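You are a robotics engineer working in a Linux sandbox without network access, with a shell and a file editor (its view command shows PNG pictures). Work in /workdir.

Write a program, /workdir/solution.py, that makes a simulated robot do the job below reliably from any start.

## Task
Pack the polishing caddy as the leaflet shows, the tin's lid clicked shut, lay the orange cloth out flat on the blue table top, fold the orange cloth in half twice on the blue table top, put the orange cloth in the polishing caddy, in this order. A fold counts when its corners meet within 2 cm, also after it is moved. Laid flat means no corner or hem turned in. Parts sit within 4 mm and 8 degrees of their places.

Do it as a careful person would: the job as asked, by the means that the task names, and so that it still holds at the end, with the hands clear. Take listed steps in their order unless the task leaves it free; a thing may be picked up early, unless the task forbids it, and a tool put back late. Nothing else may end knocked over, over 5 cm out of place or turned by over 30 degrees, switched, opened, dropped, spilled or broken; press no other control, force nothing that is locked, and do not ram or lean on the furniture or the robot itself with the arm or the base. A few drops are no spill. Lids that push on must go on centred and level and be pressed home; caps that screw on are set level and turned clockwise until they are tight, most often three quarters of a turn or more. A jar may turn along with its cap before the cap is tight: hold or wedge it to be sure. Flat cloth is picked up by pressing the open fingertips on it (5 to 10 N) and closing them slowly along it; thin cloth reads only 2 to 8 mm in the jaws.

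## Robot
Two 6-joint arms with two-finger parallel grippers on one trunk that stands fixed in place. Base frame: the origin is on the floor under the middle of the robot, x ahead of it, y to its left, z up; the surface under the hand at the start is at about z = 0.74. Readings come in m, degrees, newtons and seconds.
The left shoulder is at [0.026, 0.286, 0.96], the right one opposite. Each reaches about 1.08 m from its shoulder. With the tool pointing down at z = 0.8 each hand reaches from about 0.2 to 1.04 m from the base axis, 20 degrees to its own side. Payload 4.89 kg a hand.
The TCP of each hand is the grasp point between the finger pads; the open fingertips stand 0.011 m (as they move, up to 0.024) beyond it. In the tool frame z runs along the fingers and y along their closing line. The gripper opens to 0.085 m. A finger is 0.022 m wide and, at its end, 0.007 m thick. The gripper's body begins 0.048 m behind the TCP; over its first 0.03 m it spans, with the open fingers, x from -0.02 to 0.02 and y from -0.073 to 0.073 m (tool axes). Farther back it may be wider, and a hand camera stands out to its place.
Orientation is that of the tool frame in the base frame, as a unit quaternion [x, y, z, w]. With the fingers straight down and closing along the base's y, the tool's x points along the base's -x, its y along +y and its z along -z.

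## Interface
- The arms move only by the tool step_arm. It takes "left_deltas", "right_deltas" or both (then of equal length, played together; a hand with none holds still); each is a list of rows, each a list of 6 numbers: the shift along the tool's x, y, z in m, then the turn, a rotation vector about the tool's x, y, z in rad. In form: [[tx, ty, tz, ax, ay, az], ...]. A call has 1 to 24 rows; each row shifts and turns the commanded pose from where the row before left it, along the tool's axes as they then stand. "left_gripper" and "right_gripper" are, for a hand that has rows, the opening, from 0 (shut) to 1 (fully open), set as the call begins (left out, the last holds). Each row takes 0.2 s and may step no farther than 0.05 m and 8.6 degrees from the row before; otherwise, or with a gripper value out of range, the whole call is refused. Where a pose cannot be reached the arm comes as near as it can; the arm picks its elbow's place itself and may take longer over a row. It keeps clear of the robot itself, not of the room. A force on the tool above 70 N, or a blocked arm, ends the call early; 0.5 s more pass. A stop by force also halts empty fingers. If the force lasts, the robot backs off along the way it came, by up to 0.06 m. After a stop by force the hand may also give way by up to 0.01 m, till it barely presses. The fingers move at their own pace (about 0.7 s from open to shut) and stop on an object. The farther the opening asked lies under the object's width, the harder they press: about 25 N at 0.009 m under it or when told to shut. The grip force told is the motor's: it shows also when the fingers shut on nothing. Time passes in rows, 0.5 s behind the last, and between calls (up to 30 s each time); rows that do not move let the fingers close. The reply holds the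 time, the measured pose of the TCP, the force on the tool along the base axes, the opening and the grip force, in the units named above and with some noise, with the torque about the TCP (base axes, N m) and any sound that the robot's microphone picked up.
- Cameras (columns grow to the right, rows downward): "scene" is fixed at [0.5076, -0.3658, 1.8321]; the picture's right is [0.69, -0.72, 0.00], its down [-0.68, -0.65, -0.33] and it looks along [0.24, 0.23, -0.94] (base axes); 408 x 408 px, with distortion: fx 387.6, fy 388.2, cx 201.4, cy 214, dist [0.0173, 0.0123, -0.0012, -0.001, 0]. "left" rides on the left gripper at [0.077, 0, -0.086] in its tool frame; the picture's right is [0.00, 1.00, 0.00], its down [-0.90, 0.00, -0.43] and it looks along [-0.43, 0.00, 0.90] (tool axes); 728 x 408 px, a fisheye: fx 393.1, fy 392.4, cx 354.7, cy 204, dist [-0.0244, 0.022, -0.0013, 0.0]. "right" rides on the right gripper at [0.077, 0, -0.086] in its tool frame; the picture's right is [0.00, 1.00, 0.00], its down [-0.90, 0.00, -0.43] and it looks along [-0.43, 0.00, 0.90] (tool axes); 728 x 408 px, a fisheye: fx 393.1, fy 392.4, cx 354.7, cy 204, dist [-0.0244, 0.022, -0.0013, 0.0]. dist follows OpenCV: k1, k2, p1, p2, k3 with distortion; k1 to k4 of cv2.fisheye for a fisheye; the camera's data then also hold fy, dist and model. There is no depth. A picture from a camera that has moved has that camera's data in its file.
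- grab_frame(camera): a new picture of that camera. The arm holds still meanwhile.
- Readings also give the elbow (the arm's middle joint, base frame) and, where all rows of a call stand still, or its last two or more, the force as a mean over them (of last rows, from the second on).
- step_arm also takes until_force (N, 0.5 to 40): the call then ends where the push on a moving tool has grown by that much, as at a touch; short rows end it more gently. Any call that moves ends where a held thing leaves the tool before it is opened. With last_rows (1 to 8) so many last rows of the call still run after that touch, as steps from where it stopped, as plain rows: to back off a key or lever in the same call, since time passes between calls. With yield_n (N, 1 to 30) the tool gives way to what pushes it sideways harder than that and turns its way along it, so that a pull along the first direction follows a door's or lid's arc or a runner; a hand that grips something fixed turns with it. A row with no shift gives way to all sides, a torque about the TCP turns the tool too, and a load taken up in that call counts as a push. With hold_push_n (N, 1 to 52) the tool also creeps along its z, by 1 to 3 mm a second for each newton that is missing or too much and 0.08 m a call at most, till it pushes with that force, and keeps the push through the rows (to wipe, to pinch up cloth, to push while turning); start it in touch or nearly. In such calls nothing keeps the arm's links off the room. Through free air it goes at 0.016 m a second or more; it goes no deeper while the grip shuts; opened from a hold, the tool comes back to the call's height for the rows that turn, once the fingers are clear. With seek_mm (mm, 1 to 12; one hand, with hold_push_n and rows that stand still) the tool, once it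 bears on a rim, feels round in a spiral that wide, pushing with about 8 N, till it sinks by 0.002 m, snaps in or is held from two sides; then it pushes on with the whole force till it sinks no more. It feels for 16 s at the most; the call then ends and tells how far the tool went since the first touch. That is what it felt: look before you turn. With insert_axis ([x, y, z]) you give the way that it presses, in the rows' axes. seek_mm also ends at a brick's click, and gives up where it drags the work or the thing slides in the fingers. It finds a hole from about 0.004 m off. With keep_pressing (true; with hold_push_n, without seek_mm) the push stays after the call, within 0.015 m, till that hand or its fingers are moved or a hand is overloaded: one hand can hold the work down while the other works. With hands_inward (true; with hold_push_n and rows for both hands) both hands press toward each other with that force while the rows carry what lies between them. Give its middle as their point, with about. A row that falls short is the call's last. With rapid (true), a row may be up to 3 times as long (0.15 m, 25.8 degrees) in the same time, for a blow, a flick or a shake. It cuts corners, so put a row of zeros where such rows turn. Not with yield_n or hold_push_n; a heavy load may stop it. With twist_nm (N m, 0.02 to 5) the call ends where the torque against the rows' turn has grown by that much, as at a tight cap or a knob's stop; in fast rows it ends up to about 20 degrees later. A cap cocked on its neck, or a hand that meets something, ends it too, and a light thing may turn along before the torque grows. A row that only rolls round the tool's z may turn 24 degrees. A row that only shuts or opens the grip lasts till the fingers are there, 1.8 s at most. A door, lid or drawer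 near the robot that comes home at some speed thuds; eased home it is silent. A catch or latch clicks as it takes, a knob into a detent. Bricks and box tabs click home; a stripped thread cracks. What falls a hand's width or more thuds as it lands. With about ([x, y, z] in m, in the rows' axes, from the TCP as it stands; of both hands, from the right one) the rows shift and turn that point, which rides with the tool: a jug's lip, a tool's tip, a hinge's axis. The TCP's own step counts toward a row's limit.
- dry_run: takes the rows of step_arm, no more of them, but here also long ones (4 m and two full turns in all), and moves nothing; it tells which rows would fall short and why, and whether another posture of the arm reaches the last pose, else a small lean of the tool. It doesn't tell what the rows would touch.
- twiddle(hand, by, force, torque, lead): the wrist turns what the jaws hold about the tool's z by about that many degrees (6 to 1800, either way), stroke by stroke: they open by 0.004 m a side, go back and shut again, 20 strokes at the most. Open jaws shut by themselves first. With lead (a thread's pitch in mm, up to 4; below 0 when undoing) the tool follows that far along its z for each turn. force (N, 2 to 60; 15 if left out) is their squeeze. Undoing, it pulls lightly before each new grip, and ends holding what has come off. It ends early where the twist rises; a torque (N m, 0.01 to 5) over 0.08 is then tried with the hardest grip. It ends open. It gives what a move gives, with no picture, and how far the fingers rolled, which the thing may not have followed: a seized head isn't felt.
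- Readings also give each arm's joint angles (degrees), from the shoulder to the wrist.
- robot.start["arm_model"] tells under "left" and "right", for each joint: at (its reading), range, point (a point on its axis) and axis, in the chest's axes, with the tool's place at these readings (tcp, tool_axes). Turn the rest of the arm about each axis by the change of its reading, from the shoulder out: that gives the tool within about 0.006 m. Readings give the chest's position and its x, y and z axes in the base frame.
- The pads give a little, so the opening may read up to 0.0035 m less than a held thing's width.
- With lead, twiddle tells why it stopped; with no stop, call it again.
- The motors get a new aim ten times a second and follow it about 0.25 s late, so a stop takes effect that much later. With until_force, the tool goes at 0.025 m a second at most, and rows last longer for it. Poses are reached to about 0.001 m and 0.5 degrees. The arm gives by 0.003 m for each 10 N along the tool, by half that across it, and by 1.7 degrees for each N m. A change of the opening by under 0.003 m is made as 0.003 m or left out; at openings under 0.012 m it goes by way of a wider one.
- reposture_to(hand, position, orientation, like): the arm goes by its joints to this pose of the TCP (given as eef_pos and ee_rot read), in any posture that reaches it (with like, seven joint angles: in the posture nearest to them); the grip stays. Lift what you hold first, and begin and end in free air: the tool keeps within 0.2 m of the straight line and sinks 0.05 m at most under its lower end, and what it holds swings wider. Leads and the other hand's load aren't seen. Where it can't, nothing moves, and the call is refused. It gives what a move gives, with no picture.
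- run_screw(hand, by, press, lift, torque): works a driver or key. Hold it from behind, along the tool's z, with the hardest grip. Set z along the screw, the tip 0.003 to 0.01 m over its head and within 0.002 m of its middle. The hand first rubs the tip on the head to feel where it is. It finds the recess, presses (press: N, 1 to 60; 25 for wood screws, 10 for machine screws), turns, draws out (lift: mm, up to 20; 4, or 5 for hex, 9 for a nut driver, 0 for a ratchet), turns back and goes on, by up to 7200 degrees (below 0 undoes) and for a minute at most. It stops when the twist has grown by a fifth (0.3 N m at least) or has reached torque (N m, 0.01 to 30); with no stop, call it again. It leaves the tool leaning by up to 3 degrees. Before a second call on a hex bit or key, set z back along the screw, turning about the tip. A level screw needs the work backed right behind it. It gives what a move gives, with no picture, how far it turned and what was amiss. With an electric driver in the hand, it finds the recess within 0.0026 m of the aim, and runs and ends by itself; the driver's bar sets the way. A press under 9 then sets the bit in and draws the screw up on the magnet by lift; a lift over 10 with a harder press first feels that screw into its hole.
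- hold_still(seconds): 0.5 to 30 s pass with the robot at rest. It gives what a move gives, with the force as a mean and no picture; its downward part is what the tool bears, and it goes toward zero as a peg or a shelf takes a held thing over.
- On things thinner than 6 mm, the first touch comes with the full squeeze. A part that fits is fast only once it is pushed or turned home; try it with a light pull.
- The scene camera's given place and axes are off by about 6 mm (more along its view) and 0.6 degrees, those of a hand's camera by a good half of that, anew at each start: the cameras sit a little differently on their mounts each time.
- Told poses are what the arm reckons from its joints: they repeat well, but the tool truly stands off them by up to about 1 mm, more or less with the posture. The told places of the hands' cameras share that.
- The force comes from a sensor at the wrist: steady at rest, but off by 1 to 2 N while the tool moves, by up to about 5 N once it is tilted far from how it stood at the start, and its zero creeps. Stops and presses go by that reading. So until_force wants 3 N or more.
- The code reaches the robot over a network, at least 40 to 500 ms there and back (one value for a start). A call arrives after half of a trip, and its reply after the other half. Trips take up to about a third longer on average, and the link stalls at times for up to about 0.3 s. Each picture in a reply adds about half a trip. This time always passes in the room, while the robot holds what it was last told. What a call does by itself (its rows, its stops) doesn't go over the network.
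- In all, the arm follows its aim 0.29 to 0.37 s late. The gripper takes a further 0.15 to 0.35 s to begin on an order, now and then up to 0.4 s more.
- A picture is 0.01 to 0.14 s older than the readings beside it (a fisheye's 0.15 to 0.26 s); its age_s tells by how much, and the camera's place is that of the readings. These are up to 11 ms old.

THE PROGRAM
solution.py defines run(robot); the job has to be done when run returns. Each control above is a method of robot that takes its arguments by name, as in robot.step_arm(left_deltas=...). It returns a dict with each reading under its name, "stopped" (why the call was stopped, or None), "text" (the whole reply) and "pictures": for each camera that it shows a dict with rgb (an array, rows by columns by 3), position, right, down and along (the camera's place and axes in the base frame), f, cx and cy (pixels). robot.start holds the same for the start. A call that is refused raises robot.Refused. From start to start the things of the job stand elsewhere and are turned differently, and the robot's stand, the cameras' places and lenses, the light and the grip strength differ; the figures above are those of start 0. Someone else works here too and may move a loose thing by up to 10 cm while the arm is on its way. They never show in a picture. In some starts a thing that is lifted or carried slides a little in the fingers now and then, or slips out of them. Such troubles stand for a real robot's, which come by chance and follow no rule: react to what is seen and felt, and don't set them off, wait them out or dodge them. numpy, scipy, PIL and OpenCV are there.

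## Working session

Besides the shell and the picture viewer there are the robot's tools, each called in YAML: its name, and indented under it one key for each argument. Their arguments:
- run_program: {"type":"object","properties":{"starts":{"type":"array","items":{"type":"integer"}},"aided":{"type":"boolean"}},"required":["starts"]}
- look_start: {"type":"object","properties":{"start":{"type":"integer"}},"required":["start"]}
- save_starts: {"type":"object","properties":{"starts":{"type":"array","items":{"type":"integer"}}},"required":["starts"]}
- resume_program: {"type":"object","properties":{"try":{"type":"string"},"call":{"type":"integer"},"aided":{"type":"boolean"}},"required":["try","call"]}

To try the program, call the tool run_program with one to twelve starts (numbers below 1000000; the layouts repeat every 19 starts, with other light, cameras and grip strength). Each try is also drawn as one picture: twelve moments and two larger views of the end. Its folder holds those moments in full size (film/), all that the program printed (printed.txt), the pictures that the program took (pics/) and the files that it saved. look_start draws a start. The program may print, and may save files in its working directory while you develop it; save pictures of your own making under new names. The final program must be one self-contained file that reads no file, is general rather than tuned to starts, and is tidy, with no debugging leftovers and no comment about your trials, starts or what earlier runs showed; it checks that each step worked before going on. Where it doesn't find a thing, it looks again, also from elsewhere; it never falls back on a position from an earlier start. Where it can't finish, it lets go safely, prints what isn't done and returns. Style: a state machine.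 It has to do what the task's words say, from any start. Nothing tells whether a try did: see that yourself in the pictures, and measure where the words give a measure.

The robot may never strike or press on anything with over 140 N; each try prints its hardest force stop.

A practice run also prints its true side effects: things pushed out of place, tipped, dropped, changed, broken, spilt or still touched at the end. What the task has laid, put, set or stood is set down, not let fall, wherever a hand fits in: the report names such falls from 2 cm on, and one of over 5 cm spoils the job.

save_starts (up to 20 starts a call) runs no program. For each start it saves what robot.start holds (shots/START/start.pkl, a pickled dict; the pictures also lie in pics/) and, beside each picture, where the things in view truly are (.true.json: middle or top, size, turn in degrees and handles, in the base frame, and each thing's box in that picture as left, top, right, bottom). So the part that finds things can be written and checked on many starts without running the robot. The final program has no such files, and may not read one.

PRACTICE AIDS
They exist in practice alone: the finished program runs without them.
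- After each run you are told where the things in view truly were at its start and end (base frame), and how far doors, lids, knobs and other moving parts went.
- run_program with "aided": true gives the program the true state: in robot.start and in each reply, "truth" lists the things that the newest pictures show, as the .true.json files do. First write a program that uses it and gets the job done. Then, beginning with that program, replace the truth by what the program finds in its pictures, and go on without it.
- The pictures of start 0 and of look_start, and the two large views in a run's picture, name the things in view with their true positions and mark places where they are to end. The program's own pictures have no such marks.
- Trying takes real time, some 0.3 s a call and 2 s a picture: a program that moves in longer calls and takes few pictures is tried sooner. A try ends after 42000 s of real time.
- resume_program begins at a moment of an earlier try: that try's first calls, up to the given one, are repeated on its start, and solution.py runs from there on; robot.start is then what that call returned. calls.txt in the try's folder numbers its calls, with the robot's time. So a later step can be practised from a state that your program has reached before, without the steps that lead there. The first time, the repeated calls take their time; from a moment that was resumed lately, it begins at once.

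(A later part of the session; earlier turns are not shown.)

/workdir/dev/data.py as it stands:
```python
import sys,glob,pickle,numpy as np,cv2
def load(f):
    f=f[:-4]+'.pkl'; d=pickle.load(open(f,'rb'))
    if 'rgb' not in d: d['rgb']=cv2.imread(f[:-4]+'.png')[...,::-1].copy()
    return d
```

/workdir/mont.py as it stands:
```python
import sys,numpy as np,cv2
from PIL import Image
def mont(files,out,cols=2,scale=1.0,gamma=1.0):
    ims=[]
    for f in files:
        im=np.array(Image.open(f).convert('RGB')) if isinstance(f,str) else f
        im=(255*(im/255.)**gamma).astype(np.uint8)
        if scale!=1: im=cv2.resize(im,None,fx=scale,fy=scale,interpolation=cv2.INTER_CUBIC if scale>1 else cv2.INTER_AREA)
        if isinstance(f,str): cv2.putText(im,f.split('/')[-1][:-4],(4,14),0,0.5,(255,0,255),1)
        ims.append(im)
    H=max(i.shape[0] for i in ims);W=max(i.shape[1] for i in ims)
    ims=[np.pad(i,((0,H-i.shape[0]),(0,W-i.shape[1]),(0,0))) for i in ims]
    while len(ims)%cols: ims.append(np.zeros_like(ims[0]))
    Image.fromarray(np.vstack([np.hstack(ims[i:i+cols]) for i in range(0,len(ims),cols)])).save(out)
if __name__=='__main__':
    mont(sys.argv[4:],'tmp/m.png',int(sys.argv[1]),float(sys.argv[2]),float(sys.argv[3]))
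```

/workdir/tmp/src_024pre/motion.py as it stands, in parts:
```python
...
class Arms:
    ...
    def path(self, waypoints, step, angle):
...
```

```bash
cd /workdir && cat src/folding.py
```

```text
# ---------------------------------------------------------------- the cloth's shapes and the hands' paths

SHEET, STRIP, PACKET = range(3)   # the cloth after no, one and two folds
SIZES = {SHEET: (CLOTH, CLOTH, 0.016), STRIP: (CLOTH, CLOTH / 2, 0.028), PACKET: (CLOTH / 2, CLOTH / 2, 0.036)}
BEARING, TILT = 84, 55            # how a hand comes along the table's edge to what hangs over it
OFF_EDGE, DIP = 0.0175, 0.031     # how far before that edge its fingertips are, and how far they first dip
FOUR_PLIES = 0.0036               # the least that the jaws read on the packet's four plies
Clamp = namedtuple("Clamp", "tip middle diagonal length roll")      # where and how the packet's open corner is held


def sides(corners):
    return np.roll(corners, -1, 0) - corners


def has_shape(cloth, shape):
    """Whether the outline is a rectangle of the size that the cloth has after that many folds."""
    length, width, slack = SIZES[shape]
    errors = np.r_[np.sort(norm(sides(cloth.corners))) - [width, width, length, length],
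                   norm(cloth.corners[:2] - cloth.corners[2:]) - np.hypot(length, width)]
    return abs(errors).max() < slack and abs(cloth.area - length * width) < slack * (length + width)


def hems(corners):
    """The sides of an outline that look most like a whole hem: as long as one, and square at both ends."""
    runs = sides(corners)
    ways = runs / norm(runs)[:, None]
    slant = abs((ways * np.roll(ways, 1, 0)).sum(1))
    cost = abs(norm(runs) - CLOTH) / 0.03 + 3 * (slant + np.roll(slant, -1)) + 2 * (corners + runs / 2)[:, 0]
    return [(corners[k], corners[k] + runs[k]) for k in np.argsort(cost) if cost[k] < cost.min() + 1]


def strip_ends(corners):
    """The near end and the far end of the strip, each from right to left."""
    return [end[np.argsort(end[:, 1])] for end in np.split(corners[np.argsort(corners[:, 0])], 2)]


def lay_curve(length, drag, rest, count):
    """How a hand lays down cloth that hangs this long: the share still to go, the distance from the end, the height."""
    return [(s, drag * s ** 3 + length * s ** 2, rest + (length + 0.004 - rest) * s) for s in np.linspace(1, 0, count)]


def slanted(tip, bearing, tilt, yaw):
    """The shut fingertips at tip, pointing along bearing and tilted that far from straight down."""
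    return pose_at(tip, yaw, toward(bearing) * tilt, TIP)


def tip_of(pose):
    return placed(Z * TIP, pose)


def pointing(pose):
    return unit(flat(axes(pose)[:, 2]))


def parted(pose, opening):
    """The pose at which the lower fingertip, at this opening, stands where it does in the shut pose."""
    _, line, along = axes(pose).T
    return shifted(pose, line * np.sign(line[2]) * opening / 2 + along * (TIP - tip_reach(opening)))


def dipped(poses, opening, back=0.0):
    """Open hands with the lower finger under the level of the table top, and this far back from the cloth."""
    return {h: shifted(parted(pose, opening), -Z * DIP - pointing(pose) * back) for h, pose in poses.items()}


def page_turn(edge, near, far, last_tilt):
    """Waypoints on which both hands carry the strip's overhanging end over to its far end."""
    along, waypoints = unit((far - near).sum(0)), [{} for _ in range(25)]
    across = np.cross(Z, along)
    for hand, side, corner, goal in zip(("right", "left"), (1, -1), near, far):
        start = np.array([edge - OFF_EDGE, corner[1] + side * 0.018, TABLE + 0.008])
        inset = start - corner + along * 0.006 + across * 0.003 * (side > 0)
        end = at(goal - along * (inset @ along) + across * (inset @ across), TABLE + 0.014)
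        for waypoint, t in zip(waypoints, np.linspace(0, 1, len(waypoints))):
            bearing = side * (BEARING + (180 - 2 * BEARING) * t)
            share = 0.25 * (1 - np.cos(np.pi * t)) + 0.5 * t
            tip = start + (end - start) * share + Z * 0.1 * (share / 0.36) ** 0.8 * abs((1 - share) / 0.64) ** 1.45
            waypoint[hand] = slanted(tip, bearing, TILT + (last_tilt - TILT) * t, bearing + 90 - side * 180 * t)
    return waypoints


def dangling(clamp, tip, angle, bend, tilt):
    """The waypoint of the hand that holds the packet's corner, turned by angle and bent down along the diagonal."""
    yaw = BEARING + clamp.roll
    frame = turn(angle) @ spin(np.cross(Z, clamp.diagonal) * bend) @ axes(slanted(tip, BEARING, tilt, yaw))
    return {"right": pose_of(tip, frame, yaw + angle, TIP)}


class Pinches:
    """Two pinches on the cloth that move as if they sat on one bar."""

    def __init__(self, poses):
        self.middle = at(np.mean([tip_of(pose) for pose in poses.values()], 0), TABLE + 0.002)
        self.places = {h: (flat(tip_of(pose) - self.middle), pose[3]) for h, pose in poses.items()}

    def at(self, middle, angle=0.0, lean=(0.0, 0.0), left_lean=None):
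        leans = {"right": lean, "left": lean if left_lean is None else left_lean}
        return {h: pose_at(middle + turn(angle) @ place, yaw + angle, leans[h], TIP) for h, (place, yaw) in self.places.items()}


# ---------------------------------------------------------------- folding

class Folding(Worker):
    """The steps that lay the cloth flat, fold it twice and put it in the tray."""

    def __init__(self, robot):
        super().__init__(robot)
        self.shape = None         # the shape that the cloth was last given
        self.open_corner = None   # where the packet's four free corners lie
        self.clamp = self.angle = None
        self.spreads, self.bite = 0, 0.022

    # -------- planning

    def roomiest(self, options, waypoints_of, opening, *but, enough=0.012):
        """The first option whose waypoints have room to spare, or else the one with the most room."""
        best = (-np.inf, None)
        for option in options:
            room = self.margin(waypoints_of(option), opening, *but)
            if room > enough:
                return option
            best = max(best, (room, option), key=lambda pair: pair[0])
        if best[0] < -0.01:
            raise Trouble("there is no room to handle the cloth")
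        return best[1]

    def leftmost(self, farthest):
        """The y up to which other things take up the table, as far out as this x."""
        posts = self.scene.posts("cloth")
        posts = posts[posts[:, 0] < farthest]
        return np.max(posts[:, 1] + posts[:, 2], initial=-0.5)

    def lay_path(self, clamp, angle, first_tilt, last_tilt):
        """Waypoints that lay the hanging packet along a diagonal of the tray; the last one is clear of it."""
        way = turn(angle) @ clamp.diagonal
        end = on_caddy(self.scene.caddy, [0, TRAY, TABLE]) + turn(angle) @ flat(clamp.tip - clamp.middle) + way * 0.006
        return [dangling(clamp, end + way * ahead + Z * height, angle, 15 * share, last_tilt + (first_tilt - last_tilt) * share)
                for share, ahead, height in lay_curve(clamp.length, 0.035, 0.022, 15) + [(0.0, -self.bite - 0.014, 0.034)]]

    def plan_lay(self, clamps):
        """Of the ways to hold the packet and the tray's four corners, the handiest."""
        def cost(option):
            clamp, angle, _, last_tilt = option
            return abs(angle + 45) + 5 * (40 - last_tilt) + 20 * (clamp.roll > 0)

        angles = wrap(self.scene.caddy[2] + np.arange(45, 360, 90) - heading(clamps[0].diagonal) + 70) - 70
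        options = [(clamp, angle, *tilts) for clamp, angle, tilts in product(clamps, angles, ((55, 40), (40, 25), (40, 12)))]
        return self.roomiest(sorted(options, key=cost), lambda option: self.lay_path(*option)[::3], 0.022, "caddy", enough=0.006)

    # -------- handling

    def pinch(self, points, line, yaw, opening, force):
        """Presses both hands' open fingertips on the cloth, shuts them along the line and lifts a little."""
        arms, yaw = self.arms, yaw + wrap(heading(line) - 90 - yaw, 180)
        poses = {h: pose_at(at(point, TABLE + 0.005), yaw, back=tip_reach(opening)) for h, point in points.items()}
        self.hop({h: shifted(pose, Z * 0.02) for h, pose in poses.items()}, opening)
        zero = np.mean([arms.force(h)[2] for h in HANDS])
        arms.go(poses, step=0.01)
        arms.stay(HANDS, 4, hold_push_n=force + float(np.clip(zero, -2, 2)))
        arms.nudge(HANDS, Z * (TIP - tip_reach(opening)) / 2, grip=0)
        arms.stay(HANDS, 2)
        pinches = Pinches({h: np.r_[arms.measured(h)[:3], poses[h][3:]] for h in HANDS})
        arms.nudge(HANDS, Z * 0.03, step=0.015)
        arms.rest()
        self.check_hold(*HANDS)
        return pinches

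    def check_hold(self, *hands):
        if min(self.arms.width(h) for h in hands) < 0.001:
            raise Trouble("the fingers did not get the cloth")

    def release(self, inward, away):
        """Opens the pinches toward the cloth, so that the outer fingers stay where they are, and backs away."""
        arms = self.arms
        lines = {h: axes(arms.aim[h])[:, 1] * np.sign(axes(arms.aim[h])[:, 1] @ inward) for h in HANDS}
        arms.move(*[{h: shifted(arms.aim[h], lines[h] * 0.005 * k) for h in HANDS} for k in (1, 2, 3, 3, 3)], grip=0.03)
        arms.go(*[{h: shifted(arms.aim[h], Z * up - inward * out) for h in HANDS}
                  for out, up in ((away, 0.02), (away + 0.01, 0.08))], step=0.015)

    def slide(self, poses, opening, **options):
        """Presses the left fingertips lightly on the cloth at the first pose and takes it along through the others."""
        arms = self.arms
        self.hop({"left": shifted(poses[0], Z * 0.025)}, opening)
        arms.go({"left": shifted(poses[0], Z * 0.012)})
        arms.rest()
        push = float(max(1.0, 4 + arms.force("left")[2]))
        arms.move({"left": shifted(poses[0], -Z * 0.006)}, until_force=3, step=0.004)
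        arms.stay(["left"], 2, hold_push_n=push)
        level = arms.aim["left"][2] - poses[0][2]
        arms.go(*[{"left": shifted(pose, Z * level)} for pose in poses[1:] + poses[-1:]], hold_push_n=push, **options)
        arms.nudge(["left"], Z * 0.06, step=0.02)

    def clamp_overhang(self, poses, opening, back):
        """Slips the lower fingers under cloth that hangs over the table's edge, lifts it and shuts the upper ones on it."""
        arms = self.arms
        self.hop(dipped(poses, opening, back), opening)
        arms.go(dipped(poses, opening), step=0.012)
        arms.go({h: parted(pose, opening) for h, pose in poses.items()}, step=0.008)
        for width in (0.042, 0.026, 0.013, 0.0):
            arms.go({h: parted(pose, max(width, 0.003)) for h, pose in poses.items()}, grip=width)
        arms.stay(poses, 2)
        self.check_hold(*poses)

    def unclamp(self, hands, opening):
        self.arms.move(*[{h: parted(self.arms.aim[h], opening) for h in hands}] * 2, grip=opening)

    # -------- states

    def inspect_cloth(self, middle=None, height=0.46, yaw=0):
        """Looks at the cloth and names the step that its shape and place call for."""
        scene = self.scene
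        cloth = self.view_cloth(scene.cloth.corners.mean(0) if middle is None else middle, height, yaw)
        if scene.in_tray(cloth.corners.mean(0), 0.0):
            return "check_all"
        if has_shape(cloth, SHEET):
            self.shape = SHEET
            return "fold_once"
        if self.shape is None or not has_shape(cloth, self.shape):
            return "spread"
        if self.shape == STRIP:
            near, far = strip_ends(cloth.corners)
            ready = abs(scene.edge - 0.02 - near[:, 0].mean()) < 0.011 and abs(heading((far - near).sum(0))) < 4
            return "fold_again" if ready else "pull_strip"
        self.open_corner = cloth.corners[np.argmin(norm(cloth.corners - self.open_corner))]
        askew = wrap(heading(self.open_corner - cloth.corners.mean(0)) + 150)
        return "take_packet" if abs(scene.edge - 0.03 - self.open_corner[0]) < 0.011 and abs(askew) < 22 else "swing_packet"

    def spread(self):
        """Takes both ends of a hem, lets the cloth hang from them and lays it out, far side first."""
        arms, scene, choices = self.arms, self.scene, hems(self.scene.cloth.corners)
        if self.spreads >= 5:
            return None
        hem, self.shape = choices[self.spreads % len(choices)], None
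        self.spreads += 1
        inward = np.cross(Z, unit(hem[1] - hem[0]))
        right, left = sorted(hem, key=lambda corner: corner[1] + 0.2 * corner[0])
        along, length = unit(left - right), CLOTH - 0.036
        points = {"right": right + along * 0.015 + inward * 0.012, "left": left - along * 0.015 + inward * 0.012}
        pinches, angle = self.pinch(points, inward, 0, 0.04, 6), wrap(90 - heading(along))
        x = max(scene.edge + 0.03, 0.45) + 0.032
        end = np.array([x, max(0.08, self.leftmost(x + 0.34) + 0.2), TABLE])
        up = at(np.minimum(pinches.middle + inward * 0.07, [0.66, 1, 1]), TABLE + 0.27)
        hang = end + (X + Z) * (length + 0.03)
        arms.go(*[pinches.at(up + (hang - up) * t, angle * (0.15 + 0.85 * t), X * 28 * t) for t in np.linspace(0, 1, 13)], step=0.03)
        self.check_hold(*HANDS)
        arms.go(*[pinches.at(end + X * ahead + Z * height, angle, X * 28)
                  for _, ahead, height in lay_curve(length, 0.03, 0.008, 18)], step=0.035)
        self.release(X, 0.03)
        return self.inspect_cloth(end + X * 0.13)

    def fold_once(self):
        """Lifts the cloth by its middle line, so that the halves hang together, and lays it down as a strip."""
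        arms, scene, corners = self.arms, self.scene, self.scene.cloth.corners
        a, b, c, d = np.roll(corners, -np.argmin(corners @ (X + Y)), 0)
        along, length = unit(c + d - a - b), CLOTH / 2 - 0.025
        across = np.cross(along, Z)
        points = {"right": (a + b) / 2 + along * 0.015 - across * 0.004, "left": (c + d) / 2 - along * 0.015 - across * 0.006}
        pinches, angle = self.pinch(points, across, 90, 0.05, 8), -heading(along)
        x = max(scene.edge + 0.03, 0.40) + 0.16
        end = np.array([x, max(0.04, self.leftmost(x + 0.2) + 0.13) - 0.042 + length, TABLE])
        arms.go(pinches.at(pinches.middle + Z * (length + 0.04)), step=0.025)
        arms.go(pinches.at(end - Y * (length + 0.06) + Z * (length + 0.035), angle, -Y * 16), step=0.025)
        arms.rest()
        self.check_hold(*HANDS)
        arms.go(*[pinches.at(end - Y * ahead + Z * height, angle, -Y * (33 - 17 * share), -Y * (55 - 39 * share))
                  for share, ahead, height in lay_curve(length, 0.04, 0.012, 14)], step=0.025)
        self.release(-Y, 0.01)
        self.shape = STRIP
        return self.inspect_cloth(end - Y * 0.06, 0.34, 90)

    def pull_strip(self):
        """Slides the strip till its near end hangs over the table's edge, where both hands have room."""
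        edge, (near, far) = self.scene.edge, strip_ends(self.scene.cloth.corners)
        along = unit((far - near).sum(0))

        def turning(lane):
            return page_turn(edge, *strip_ends(rectangle(edge - 0.02, edge - 0.02 + CLOTH, lane, lane + CLOTH / 2, TABLE)), 50)[::2]

        lane = self.roomiest(max(0.13, 0.56 - edge) + np.arange(0, 0.121, 0.02), turning, 0.018)
        goal = np.array([edge + 0.13, lane + CLOTH / 4, TABLE + 0.003])
        self.slide([pose_at(at(near.mean(0) + along * 0.15, goal[2]), heading(along), back=tip_reach(FULL)),
                    pose_at(goal, back=tip_reach(FULL))], FULL, step=0.012)
        return self.inspect_cloth(goal, 0.34, 90)

    def fold_again(self):
        """Clamps both plies of the overhanging end from either side and turns it over like a page."""
        arms, edge, (near, far) = self.arms, self.scene.edge, strip_ends(self.scene.cloth.corners)
        tilt = self.roomiest((50, 45, 40), lambda tilt: page_turn(edge, near, far, tilt)[::2], 0.018)
        first, *rest = page_turn(edge, near, far, tilt)
        self.clamp_overhang(first, 0.066, 0.045)
        arms.go(*rest, angle=8.5)
        self.unclamp(HANDS, 0.018)
        arms.go({h: shifted(arms.aim[h], -pointing(arms.aim[h]) * 0.042) for h in HANDS}, step=0.012)
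        arms.nudge(HANDS, Z * 0.09)
        self.shape, self.open_corner = PACKET, far[0]
        return self.inspect_cloth(far.mean(0) - X * CLOTH / 4, 0.34, 90)

    def swing_packet(self):
        """With one fingertip, turns the packet and brings its open corner over the table's edge."""
        edge, corner = self.scene.edge, self.open_corner
        out = unit(corner - self.scene.cloth.corners.mean(0))
        angle, pivot = wrap(-150 - heading(out)), corner - out * 0.15
        finger = at(corner - out * max(0.052, 1.2 * (edge + 0.01 - corner[0])), TABLE + 0.005)
        turned = pivot + turn(angle) @ (corner - pivot)
        shift = X * (edge - 0.03 - turned[0]) + Y * max(0.0, max(0.15, 0.58 - edge) - turned[1])
        yaw = wrap(heading(out) + 90 + angle / 2, 180) - angle / 2
        self.slide([pose_at(pivot + turn(angle * t) @ (finger - pivot) + shift * t ** 3, yaw + angle * t, back=TIP)
                    for t in np.linspace(0, 1, 19)], 0.0, angle=8.5)
        self.open_corner = turned + shift
        return self.inspect_cloth(self.open_corner - toward(-150) * 0.11, 0.34, 0)

    def take_packet(self):
        """Clamps all four free corners at once, deeper if the jaws read too thin for that, and lifts the packet by them."""
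        arms, corner = self.arms, self.open_corner
        diagonal = unit(self.scene.cloth.corners.mean(0) - corner)
        tip, middle = np.array([self.scene.edge - OFF_EDGE, corner[1] + self.bite, TABLE + 0.006]), corner + diagonal * 0.111
        length = (middle - tip) @ diagonal + 0.111
        clamp = self.plan_lay([Clamp(tip, middle, diagonal, length, roll) for roll in (-90, 90)])[0]
        tilt = self.roomiest((55, 50, 45), lambda tilt: [dipped(dangling(clamp, tip, 0, 0, tilt), 0.068, 0.055)], 0.068)
        self.park("left")
        poses = dangling(clamp, tip, 0, 0, tilt)
        self.clamp_overhang(poses, 0.068, 0.031 + self.bite)
        if arms.width("right") < FOUR_PLIES and self.bite < 0.035:
            self.unclamp(["right"], 0.068)
            arms.go(dipped(poses, 0.068), dipped(poses, 0.068, 0.031 + self.bite), step=0.012)
            self.bite += 0.008
            return self.inspect_cloth(middle, 0.34, 0)
        arms.go(*[dangling(clamp, tip + diagonal * length * 0.7 * t * t + Z * (length + 0.06) * t, 0, 15 * t, tilt + (TILT - tilt) * t)
                  for t in np.linspace(0, 1, 10)[1:]])
        self.check_hold("right")
        self.clamp, self.angle = clamp, 0.0
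        return "carry_packet"

    def carry_packet(self):
        """Carries the packet over the tray; the other hand then looks whether the caddy is still there."""
        arms, scene, clamp = self.arms, self.scene, self.clamp
        plan = self.plan_lay([clamp])
        angle, tilt, z = plan[1] - self.angle, plan[2], TABLE + clamp.length + 0.13
        start, end = at(tip_of(arms.aim["right"]), z), at(tip_of(self.lay_path(*plan)[0]["right"]), z)
        middle = np.minimum((start + end) / 2, [0.68, 1, 2])
        arms.go(*[dangling(clamp, (1 - t) ** 2 * start + 2 * t * (1 - t) * middle + t * t * (end + unit(middle - end) * 0.03),
                           self.angle + angle * t, 15, TILT + (tilt - TILT) * t - 25 * np.sin(np.pi * t) * (abs(angle) > 100))
                  for t in np.linspace(0, 1, 12)])
        self.angle, before = plan[1], scene.caddy
        for yaw in (-90, -60):
            self.hop({"left": overlook(before, 0.55, yaw, 35)})
            view = self.look("left")
            view.hide(placed(hand_points(0.0), arms.aim["right"]))
            view.hide_colour("cloth")
            if scene.update_caddy([view]):
                break
        self.park("left")
        return "lay_packet" if norm((scene.caddy - before) * [1, 1, 0.002]) < 0.012 else "carry_packet"

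    def lay_packet(self):
        """Lays the packet in the tray, and draws the lower finger out along the diagonal."""
        arms, plan = self.arms, self.plan_lay([self.clamp])
        if abs(plan[1] - self.angle) > 20:
            return "carry_packet"
        first, *rest, out = self.lay_path(*plan)
        arms.go({"right": shifted(first["right"], Z * 0.035)})
        arms.rest()
        self.check_hold("right")
        arms.go(first, *rest, step=0.025)
        self.unclamp(["right"], 0.022)
        pose = parted(out["right"], 0.022)
        arms.go({"right": pose}, step=0.008)
        arms.go({"right": arms.reach["right"].nearest(np.r_[pose[:3] + Z * 0.08, pose[3], pose[4:] * 0.6])}, step=0.02)
        return "check_all"
```

```bash
cd /workdir && cat show.sh; cat dev/off.py; cat tmp/sub.py; python3 - <<'E'
import pickle,glob,os
for f in sorted(glob.glob('runs/028_start53/**/p*.pkl',recursive=True)):
    d=pickle.load(open(f,'rb'))
    t=d['truth'].get('glass cleaner bottle')
    k=d['truth'].get('polishing caddy')
    if t: print(os.path.basename(f),t['centre'],t.get('tilt'), k and (k['centre'],k['yaw']))
E
```

```text
#!/bin/sh
# show.sh RUN START 'from-regex' N : N lines of the log from the first match
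grep -A$4 -m1 "$3" runs/$1_start$2/log.txt | sed "s/stopped in row.*as much as.*/STOP/; s/{'until_force': /{uf /; s/'hold_push_n'/hp/; s/'right_gripper'/rg/; s/'left_gripper'/lg/; s/^ *//" | cut -c1-190
import sys,glob,pickle,time,os; sys.path[:0]=['/workdir','/workdir/dev']
from data import load
from mont import mont
for _f in('motion','pack','vision','finders'):
    if os.path.exists(f'/workdir/src/{_f}.py'): exec(compile(open(f'/workdir/src/{_f}.py').read(),f'/workdir/src/{_f}.py','exec'))
np.set_printoptions(suppress=True,precision=2,linewidth=200)
_G={}
def gains(f):
    k=os.path.dirname(f),f[-5]
    if k not in _G:
        _G[k]=np.ones(3); vs=[view(g) for g in sorted(glob.glob(f'{k[0]}/p0?_survey_{k[1]}.png'))]
        if vs: _G[k]=balance(vs)
    return _G[k]
def view(f,mount=np.zeros(6),hide=True):
    d=load(f); h={'l':'left','r':'right'}[f[-5]]; r=d['reading']
    v=View(d,d.get('mount',mount),d.get('gains',gains(f))); v.T=d['truth']; v.all=d['all']; v.name=f; v.pose=pose_of(r[h+'_eef_pos'],Rotation.from_quat(r[h+'_ee_rot']).as_matrix(),0); v.width=r[h+'_width']
    if hide: v.hide_fingers(v.pose,v.width)
    return v
S17=(0,1,2,3,4,5,7,10,11,12,14,17)
M=pickle.load(open('/workdir/tmp/mounts.pkl','rb')) if os.path.exists('/workdir/tmp/mounts.pkl') else {}
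def mount_of(run,s,h):
    f=f'/workdir/runs/{run}_start{s}/mount_{h}.npy'
    if not os.path.exists(f): np.save(f,calibrate([view(g) for g in sorted(glob.glob(f'/workdir/runs/{run}_start{s}/p0?_survey_{h}.png'))]))
    return np.load(f)
def views(run,s,pat,hide=True):
    return [view(f,mount_of(run,s,f[-5]),hide) for f in sorted(glob.glob(f'/workdir/runs/{run}_start{s}/{pat}.png')) if f[-5]!='s']
def img(v): return (v.rgb*255).astype(np.uint8).copy()
def draw(v,im,pieces,o,f,col=(255,0,255),k=1):
    for c,p,w in contours(v,pieces,o,f):
        for q in v.pixels(o+p@f.T): cv2.circle(im,tuple(np.round((q+.5)*k-.5).astype(int).tolist()),0 if k<3 else 1,col,-1)
def crop(v,pieces,o,f,k=4,half=55,centre=None):
    im=cv2.resize(img(v),None,fx=k,fy=k,interpolation=cv2.INTER_CUBIC); draw(v,im,pieces,o,f,(0,255,0),k)
    c=(v.pixels(o+f@np.vstack([p.points for p in pieces]).mean(0))*k).astype(int)+half*k; im=np.pad(im,((half*k,)*2,(half*k,)*2,(0,0)))
    return im[c[1]-half*k:c[1]+half*k,c[0]-half*k:c[0]+half*k]
def sub(f,a,b,n=1):
    f='/workdir/'+(f if '/' in f else f'src/{f}.py'); s=open(f).read(); assert s.count(a)>=1,(f,a); open(f,'w').write(s.replace(a,b) if n==0 else s.replace(a,b,n))
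p00_survey_l.pkl [0.602, 0.377, 0.778] 0 ([0.714, -0.299, 0.755], -33.0)
p01_survey_r.pkl [0.602, 0.377, 0.778] 0 ([0.714, -0.299, 0.755], -33.0)
p02_survey_l.pkl [0.602, 0.377, 0.778] 0 ([0.714, -0.299, 0.755], -33.0)
p03_survey_r.pkl [0.602, 0.377, 0.778] 0 ([0.714, -0.299, 0.755], -33.0)
p04_survey_l.pkl [0.602, 0.377, 0.778] 0 ([0.714, -0.299, 0.755], -33.0)
p05_survey_r.pkl [0.602, 0.377, 0.778] 0 ([0.714, -0.299, 0.755], -33.0)
p06_survey_l.pkl [0.602, 0.377, 0.778] 0 ([0.714, -0.299, 0.755], -33.0)
p07_survey_r.pkl [0.602, 0.377, 0.778] 0 ([0.714, -0.299, 0.755], -33.0)
p08_survey_l.pkl [0.602, 0.377, 0.778] 0 ([0.714, -0.299, 0.755], -33.0)
p09_survey_r.pkl [0.602, 0.377, 0.778] 0 ([0.714, -0.299, 0.755], -33.0)
p10_fetch_l.pkl [0.602, 0.377, 0.778] 0 ([0.714, -0.299, 0.755], -33.0)
p11_fetch_l.pkl [0.602, 0.377, 0.778] 0 ([0.714, -0.299, 0.755], -33.0)
p12_set_down_l.pkl [0.602, 0.377, 0.778] 0 ([0.714, -0.299, 0.755], -33.0)
p13_fetch_r.pkl [0.602, 0.377, 0.778] 0 ([0.714, -0.299, 0.755], -33.0)
p14_fetch_r.pkl [0.602, 0.377, 0.778] 0 ([0.714, -0.299, 0.755], -33.0)
p15_insert_r.pkl [0.602, 0.377, 0.778] 0 ([0.714, -0.299, 0.755], -33.0)
p16_check_seat_r.pkl [0.602, 0.377, 0.778] 0 ([0.714, -0.299, 0.755], -33.0)
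p17_fetch_l.pkl [0.602, 0.377, 0.778] 0 ([0.714, -0.299, 0.755], -33.0)
p18_fetch_l.pkl [0.602, 0.377, 0.778] 0 ([0.714, -0.299, 0.755], -33.0)
p19_set_down_l.pkl [0.602, 0.377, 0.778] 0 ([0.714, -0.299, 0.755], -33.0)
p20_fetch_r.pkl [0.602, 0.377, 0.778] 0 ([0.714, -0.299, 0.755], -33.0)
p21_fetch_r.pkl [0.602, 0.377, 0.778] 0 ([0.714, -0.299, 0.755], -33.0)
p22_insert_r.pkl [0.602, 0.377, 0.778] 0 ([0.714, -0.299, 0.755], -33.0)
p23_check_seat_r.pkl [0.602, 0.377, 0.778] 0 ([0.714, -0.299, 0.755], -34.0)
p24_check_seat_r.pkl [0.602, 0.377, 0.778] 0 ([0.714, -0.299, 0.755], -34.0)
p25_fetch_r.pkl [0.602, 0.377, 0.778] 0 ([0.714, -0.299, 0.755], -34.0)
p26_fetch_r.pkl [0.602, 0.377, 0.778] 0 ([0.714, -0.299, 0.755], -34.0)
p27_insert_r.pkl [0.602, 0.377, 0.778] 0 ([0.714, -0.299, 0.755], -34.0)
p28_check_seat_r.pkl [0.602, 0.377, 0.778] 0 ([0.714, -0.299, 0.755], -34.0)
p29_fetch_r.pkl [0.602, 0.377, 0.778] 0 ([0.714, -0.299, 0.755], -34.0)
p30_fetch_r.pkl [0.602, 0.377, 0.778] 0 ([0.714, -0.299, 0.755], -34.0)
p31_insert_r.pkl [0.602, 0.377, 0.778] 0 ([0.714, -0.299, 0.755], -34.0)
p32_check_seat_r.pkl [0.602, 0.377, 0.778] 0 ([0.714, -0.299, 0.755], -34.0)
p33_fetch_r.pkl [0.602, 0.377, 0.778] 0 ([0.714, -0.299, 0.755], -34.0)
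p34_fetch_r.pkl [0.602, 0.377, 0.778] 0 ([0.714, -0.299, 0.755], -34.0)
p35_insert_r.pkl [0.844, -0.259, 0.827] 0 ([0.714, -0.299, 0.755], -34.0)
p36_insert_r.pkl [0.844, -0.26, 0.826] 0 ([0.714, -0.299, 0.755], -34.0)
p37_insert_r.pkl [0.845, -0.26, 0.827] 0 ([0.714, -0.299, 0.755], -34.0)
p38_insert_r.pkl [0.845, -0.259, 0.827] 0 ([0.714, -0.299, 0.755], -34.0)
p39_insert_r.pkl [0.845, -0.259, 0.827] 0 ([0.714, -0.299, 0.755], -34.0)
p40_insert_r.pkl [0.844, -0.26, 0.826] 0 ([0.714, -0.299, 0.755], -34.0)
p41_insert_r.pkl [0.845, -0.26, 0.826] 0 ([0.714, -0.299, 0.755], -34.0)
p42_insert_r.pkl [0.844, -0.26, 0.826] 0 ([0.714, -0.299, 0.755], -34.0)
p43_set_down_r.pkl [0.772, -0.06, 0.818] 0 ([0.714, -0.299, 0.755], -34.0)
p44_fetch_r.pkl [0.772, -0.06, 0.778] 0 ([0.714, -0.299, 0.755], -34.0)
p45_fetch_r.pkl [0.772, -0.06, 0.778] 0 ([0.714, -0.299, 0.755], -34.0)
p46_insert_r.pkl [0.846, -0.258, 0.827] 0 ([0.714, -0.299, 0.755], -34.0)
p47_insert_r.pkl [0.846, -0.259, 0.827] 0 ([0.714, -0.299, 0.755], -33.0)
p48_check_seat_r.pkl [0.844, -0.259, 0.782] 0 ([0.714, -0.299, 0.755], -33.0)
p49_inspect_cloth_l.pkl [0.844, -0.259, 0.782] 0 ([0.714, -0.299, 0.755], -33.0)
p50_spread_l.pkl [0.844, -0.259, 0.782] 0 ([0.714, -0.299, 0.755], -33.0)
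p51_fold_once_l.pkl [0.844, -0.259, 0.782] 0 ([0.714, -0.299, 0.755], -33.0)
p52_pull_strip_l.pkl [0.844, -0.259, 0.782] 0 ([0.714, -0.299, 0.755], -33.0)
p53_fold_again_l.pkl [0.844, -0.259, 0.782] 0 ([0.714, -0.299, 0.755], -33.0)
p54_swing_packet_l.pkl [0.844, -0.259, 0.782] 0 ([0.714, -0.299, 0.755], -33.0)
p55_carry_packet_l.pkl [0.844, -0.259, 0.782] 0 ([0.714, -0.299, 0.755], -33.0)
p56_check_all_r.pkl [0.833, -0.262, 0.784] 18 ([0.712, -0.299, 0.755], -34.0)
p57_check_all_r.pkl [0.833, -0.262, 0.784] 18 ([0.712, -0.299, 0.755], -34.0)
```

```bash
cd /workdir && ls runs/028_start53 | head -30; f=$(find runs/028_start53 -name log.txt); grep -n "== take_packet" $f; awk '/== take_packet/{p=1} p' $f | cut -c1-260 | grep -v "^  c" | head -60
```

```text
calls.txt
film
film.png
log.txt
mount_r.npy
p00_survey_l.pkl
p00_survey_l.png
p01_survey_r.pkl
p01_survey_r.png
p02_survey_l.pkl
p02_survey_l.png
p03_survey_r.pkl
p03_survey_r.png
p04_survey_l.pkl
p04_survey_l.png
p05_survey_r.pkl
p05_survey_r.png
p06_survey_l.pkl
p06_survey_l.png
p07_survey_r.pkl
p07_survey_r.png
p08_survey_l.pkl
p08_survey_l.png
p09_survey_r.pkl
p09_survey_r.png
p10_fetch_l.pkl
p10_fetch_l.png
p11_fetch_l.pkl
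p11_fetch_l.png
p12_set_down_l.pkl
566:== take_packet  call 338
== take_packet  call 338
   . margin 0.0741
   . plan_lay -90 -16.5918 55 40
   . margin 0.0301
#339 t530.9 hop 8 {'left_gripper': 1.0} l [0.422, 0.581, 1.0] F[-0.2, 0.2, 0.1] w0.0853
#340 t534.2 hop 13 {'right_gripper': 0.8} r [0.3857, 0.1598, 0.9282] F[1.8, -1.2, -1.3] w0.0685
#341 t536.6 hop 8 {} r [0.3866, 0.16, 0.7498] F[2.1, -1.0, -0.8] w0.0685
#342 t538.3 clamp_overhang 5 {} r [0.3913, 0.2132, 0.7505] F[2.0, -1.4, -1.3] w0.0685
#343 t539.9 clamp_overhang 4 {} r [0.3911, 0.213, 0.7815] F[1.5, -0.9, -1.5] w0.0685
#344 t541.5 clamp_overhang 1 {'right_gripper': 0.49} r [0.3904, 0.2013, 0.7737] F[1.9, -0.8, -0.8] w0.0425
#345 t543.1 clamp_overhang 1 {'right_gripper': 0.31} r [0.3895, 0.195, 0.7681] F[1.7, -0.5, -0.9] w0.0264
#346 t544.7 clamp_overhang 1 {'right_gripper': 0.15} r [0.3894, 0.1913, 0.7631] F[1.5, -0.7, -1.1] w0.0133
#347 t546.4 clamp_overhang 1 {'right_gripper': 0.0} r [0.3891, 0.1882, 0.7589] F[1.9, -0.1, 1.3] w0.0053
#348 t547.5 clamp_overhang 2 {} r [0.3891, 0.1882, 0.759] F[1.8, 0.0, 1.3] w0.0053
#349 t550.1 take_packet 9 {} r [0.5167, 0.2555, 1.0222] F[2.2, -0.6, -0.6] w0.0043
   caddy [0.7151, -0.2985, -33.4855] err [1.1, 0.5] -0.4855
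   seen [[537, 135], [584, 294], [423, 336], [383, 185]] area 0.0274 edge 0.4116 shape 2
   err [[45.4, -47.0], [-6.1, 6.0], [-54.6, 10.0], [-109.1, 2.5]]
   CLOTH own [[518, 256, 1022], [517, 259, 1020], [514, 253, 1025], [520, 254, 1021]] open 0.13 top 1.025 gap 8
   -> carry_packet cpu 0.2
== carry_packet  call 349
   . margin 0.0741
   . plan_lay -90 -16.5918 55 40
#350 t555.8 carry_packet 24 {} r [0.82, -0.2749, 1.0846] F[1.2, -0.2, -1.5] w0.0043
#351 t559.3 hop 13 {'left_gripper': 1.0} l [0.7138, 0.0568, 1.057] F[-0.2, 0.5, -0.9] w0.0853
#353 pic p55_carry_packet_l
   . update_caddy True [0.7152, -0.2981, -33.5642]
#354 t563.9 hop 13 {'left_gripper': 1.0} l [0.4223, 0.5802, 1.0001] F[0.3, 0.2, 0.1] w0.0853
   caddy [0.7152, -0.2981, -33.5642] err [1.2, 0.9] -0.5642
   seen [[537, 135], [584, 294], [423, 336], [383, 185]] area 0.0274 edge 0.4116 shape 2
   err [[-264.6, 331.0], [-218.1, 490.0], [-378.6, 532.0], [-419.1, 380.5]]
   CLOTH own [[822, -274, 1085], [821, -271, 1082], [816, -276, 1087], [822, -277, 1083]] open 0.12 top 1.087 gap 8
   -> lay_packet cpu 0.2
== lay_packet  call 354
   . margin 0.0741
   . plan_lay -90 -16.6705 55 40
#355 t565.1 lay_packet 2 {} r [0.8349, -0.2997, 0.9931] F[1.5, -0.7, -1.5] w0.0043
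#357 t571.1 lay_packet 21 {} r [0.6018, -0.3431, 0.7764] F[0.3, -0.9, 0.2] w0.0047
#358 t572.9 unclamp 2 {'right_gripper': 0.26} r [0.6048, -0.3355, 0.7836] F[0.5, -0.8, -1.7] w0.0217
#359 t574.7 lay_packet 5 {} r [0.57, -0.3424, 0.7945] F[2.6, -0.8, -1.5] w0.0217
#360 t576.2 lay_packet 4 {} r [0.5689, -0.3426, 0.8751] F[0.2, -0.2, -0.5] w0.0217
   caddy [0.7152, -0.2981, -33.5642] err [3.2, 0.9] 0.4358
   seen [[537, 135], [584, 294], [423, 336], [383, 185]] area 0.0274 edge 0.4116 shape 2
   err [[-128.6, 369.0], [-82.1, 528.0], [-242.6, 570.0], [-283.1, 418.5]]
   CLOTH own [[597, -348, 750], [598, -348, 748], [589, -351, 747], [596, -352, 745]] open 0.26 top 0.777 gap 9
   -> check_all cpu 0.1
== check_all  call 360
#361 t577.4 hop 2 {} r [0.5691, -0.3428, 0.9252] F[0.2, -0.3, -1.2] w0.0217
#362 t579.2 hop 5 {'right_gripper': 1.0} r [0.6739, -0.2967, 0.9888] F[-0.2, 0.4, 0.2] w0.0849
#364 pic p56_check_all_r
   . update_caddy True [0.7133, -0.2979, -33.9323]
#365 t583.2 hop 9 {'right_gripper': 1.0} r [0.6969, -0.3332, 0.9894] F[0.0, 0.8, 0.2] w0.0849
#367 pic p57_check_all_r
   . update_caddy True [0.7157, -0.2953, -33.761]
   caddy [0.7157, -0.2953, -33.761] err [3.7, 3.7] 0.239
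    wax tin [0.714, -0.173, 0.761] tilt 0 err [2.2, 4.3, 0.0] off seat [1.0, -0.6, 0.0]
    wax tin lid [0.714, -0.173, 0.775] tilt 0 err [2.2, 4.3, -1.0] off seat [1.0, -0.6, 1.0]
    polish bottle [0.764, -0.206, 0.792] tilt 0 err [2.0, 4.0, 0.0] off seat [1.3, -0.1, 0.0]
    tire shine bottle [0.805, -0.234, 0.787] tilt 0 err [3.4, 3.6, 0.0] off seat [0.0, 0.5, 0.0]
    glass cleaner bottle [0.833, -0.262, 0.784] tilt 18 err [13.3, 6.3, -2.0] off seat [-9.7, -2.1, 2.0]
```

```bash
cd /workdir && python3 - <<'E'
import cv2,numpy as np
a=[cv2.imread(f'runs/028_start53/{n}.png') for n in('p55_carry_packet_l','p56_check_all_r','p57_check_all_r')]
cv2.imwrite('tmp/v.png',np.vstack(a))
E
ls runs/028_start53/film
```

```text
00_0s.png
01_23s.png
02_54s.png
03_85s.png
04_113s.png
05_143s.png
06_180s.png
07_229s.png
08_289s.png
09_380s.png
10_476s.png
11_587s.png
```

View /workdir/tmp/v.png

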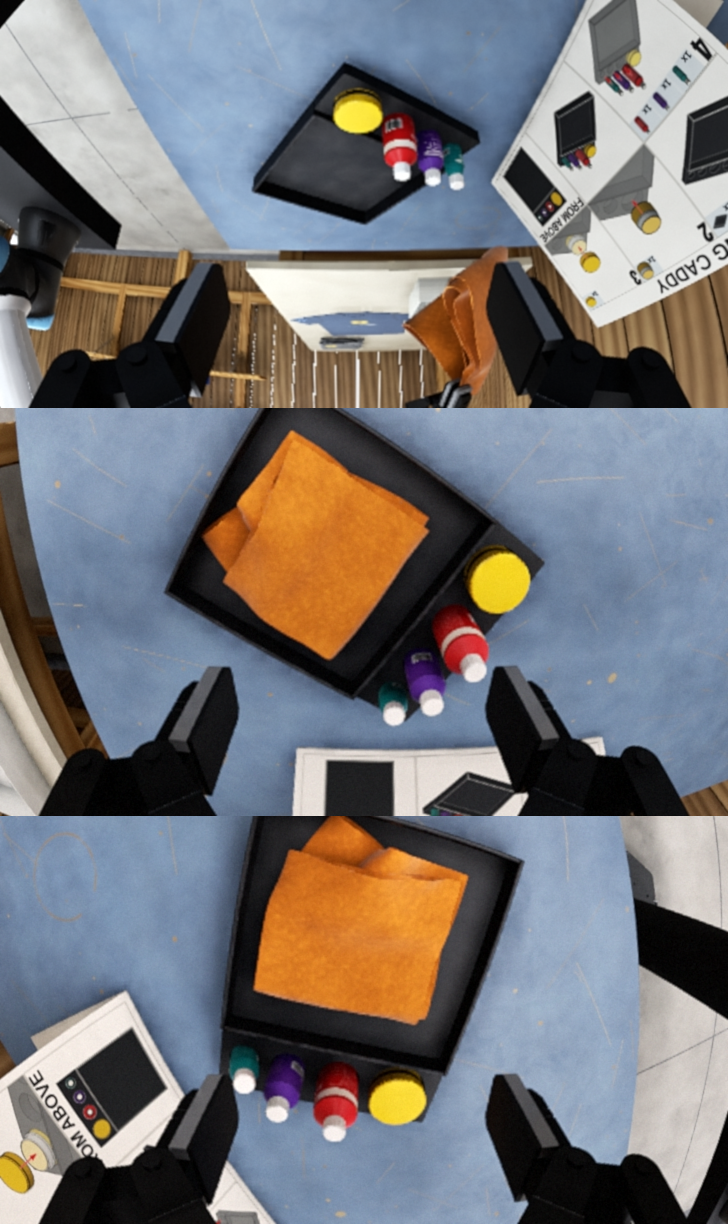

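```bash
cd /workdir; cat an6.py; grep -l seek_mm runs/*/log.txt | head
```

```text
import sys,re,ast,glob,numpy as np
run=sys.argv[1]; S=sys.argv[2:] or sorted((re.search(r'start(\d+)',f)[1] for f in glob.glob(f'runs/{run}_start*')),key=int)
for s in S:
    L=open(f'runs/{run}_start{s}/log.txt').read().split('\n'); st=None; out=[]; pics=0
    for l in L:
        if l.startswith('=='): st=l.split()[1]; pics=0
        if ' pic ' in l: pics+=1
        if l.startswith('   seen'): seen=np.array(ast.literal_eval(l[8:l.index(' area')])); edge=float(l.split('edge ')[1].split()[0])*1000
        if l.startswith('   err'): err=np.array(ast.literal_eval(l[7:]))
        if l.startswith('   CLOTH') and st not in('survey','recover'):
            C=np.array(ast.literal_eval(l[13:l.index(' open')])); gap=l.split()[-1]; f=lambda v:','.join('%d'%round(x) for x in v)
            if st in('inspect_cloth','spread'): out.append(f'{st[:6]}/{pics} maxerr {abs(err).max():.0f}')
            if st=='fold_once': out.append(f'f1/{pics} B-A {f((C[1]-C[0])[:2])} C-D {f((C[2]-C[3])[:2])}')
            if st=='pull_strip':
                o=np.argsort(seen[:,0]); n=o[:2][np.argsort(seen[o[:2],1])]; fa=o[2:][np.argsort(seen[o[2:],1])]
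                out.append(f'pull/{pics} errN {f(err[n[0]])} {f(err[n[1]])} errF {f(err[fa[0]])} {f(err[fa[1]])} over {edge-C[:2,0].mean():.0f}')
            if st in('fold_again','swing_packet','check_all'):
                k=np.argmin(np.linalg.norm(seen-C[3,:2],axis=1))
                out.append(f'{st[:6]}/{pics} [{gap}] '+' '.join(f((c-C[3])[:2]) for c in C[:3])+(f' seen-D {f(seen[k]-C[3,:2])}' if st=='swing_packet' else ''))
    if out: print(s,' | '.join(out))
runs/017_start0/log.txt
runs/017_start1/log.txt
runs/017_start10/log.txt
runs/017_start12/log.txt
runs/017_start17/log.txt
runs/017_start2/log.txt
runs/017_start3/log.txt
runs/017_start4/log.txt
runs/017_start5/log.txt
runs/017_start7/log.txt
```

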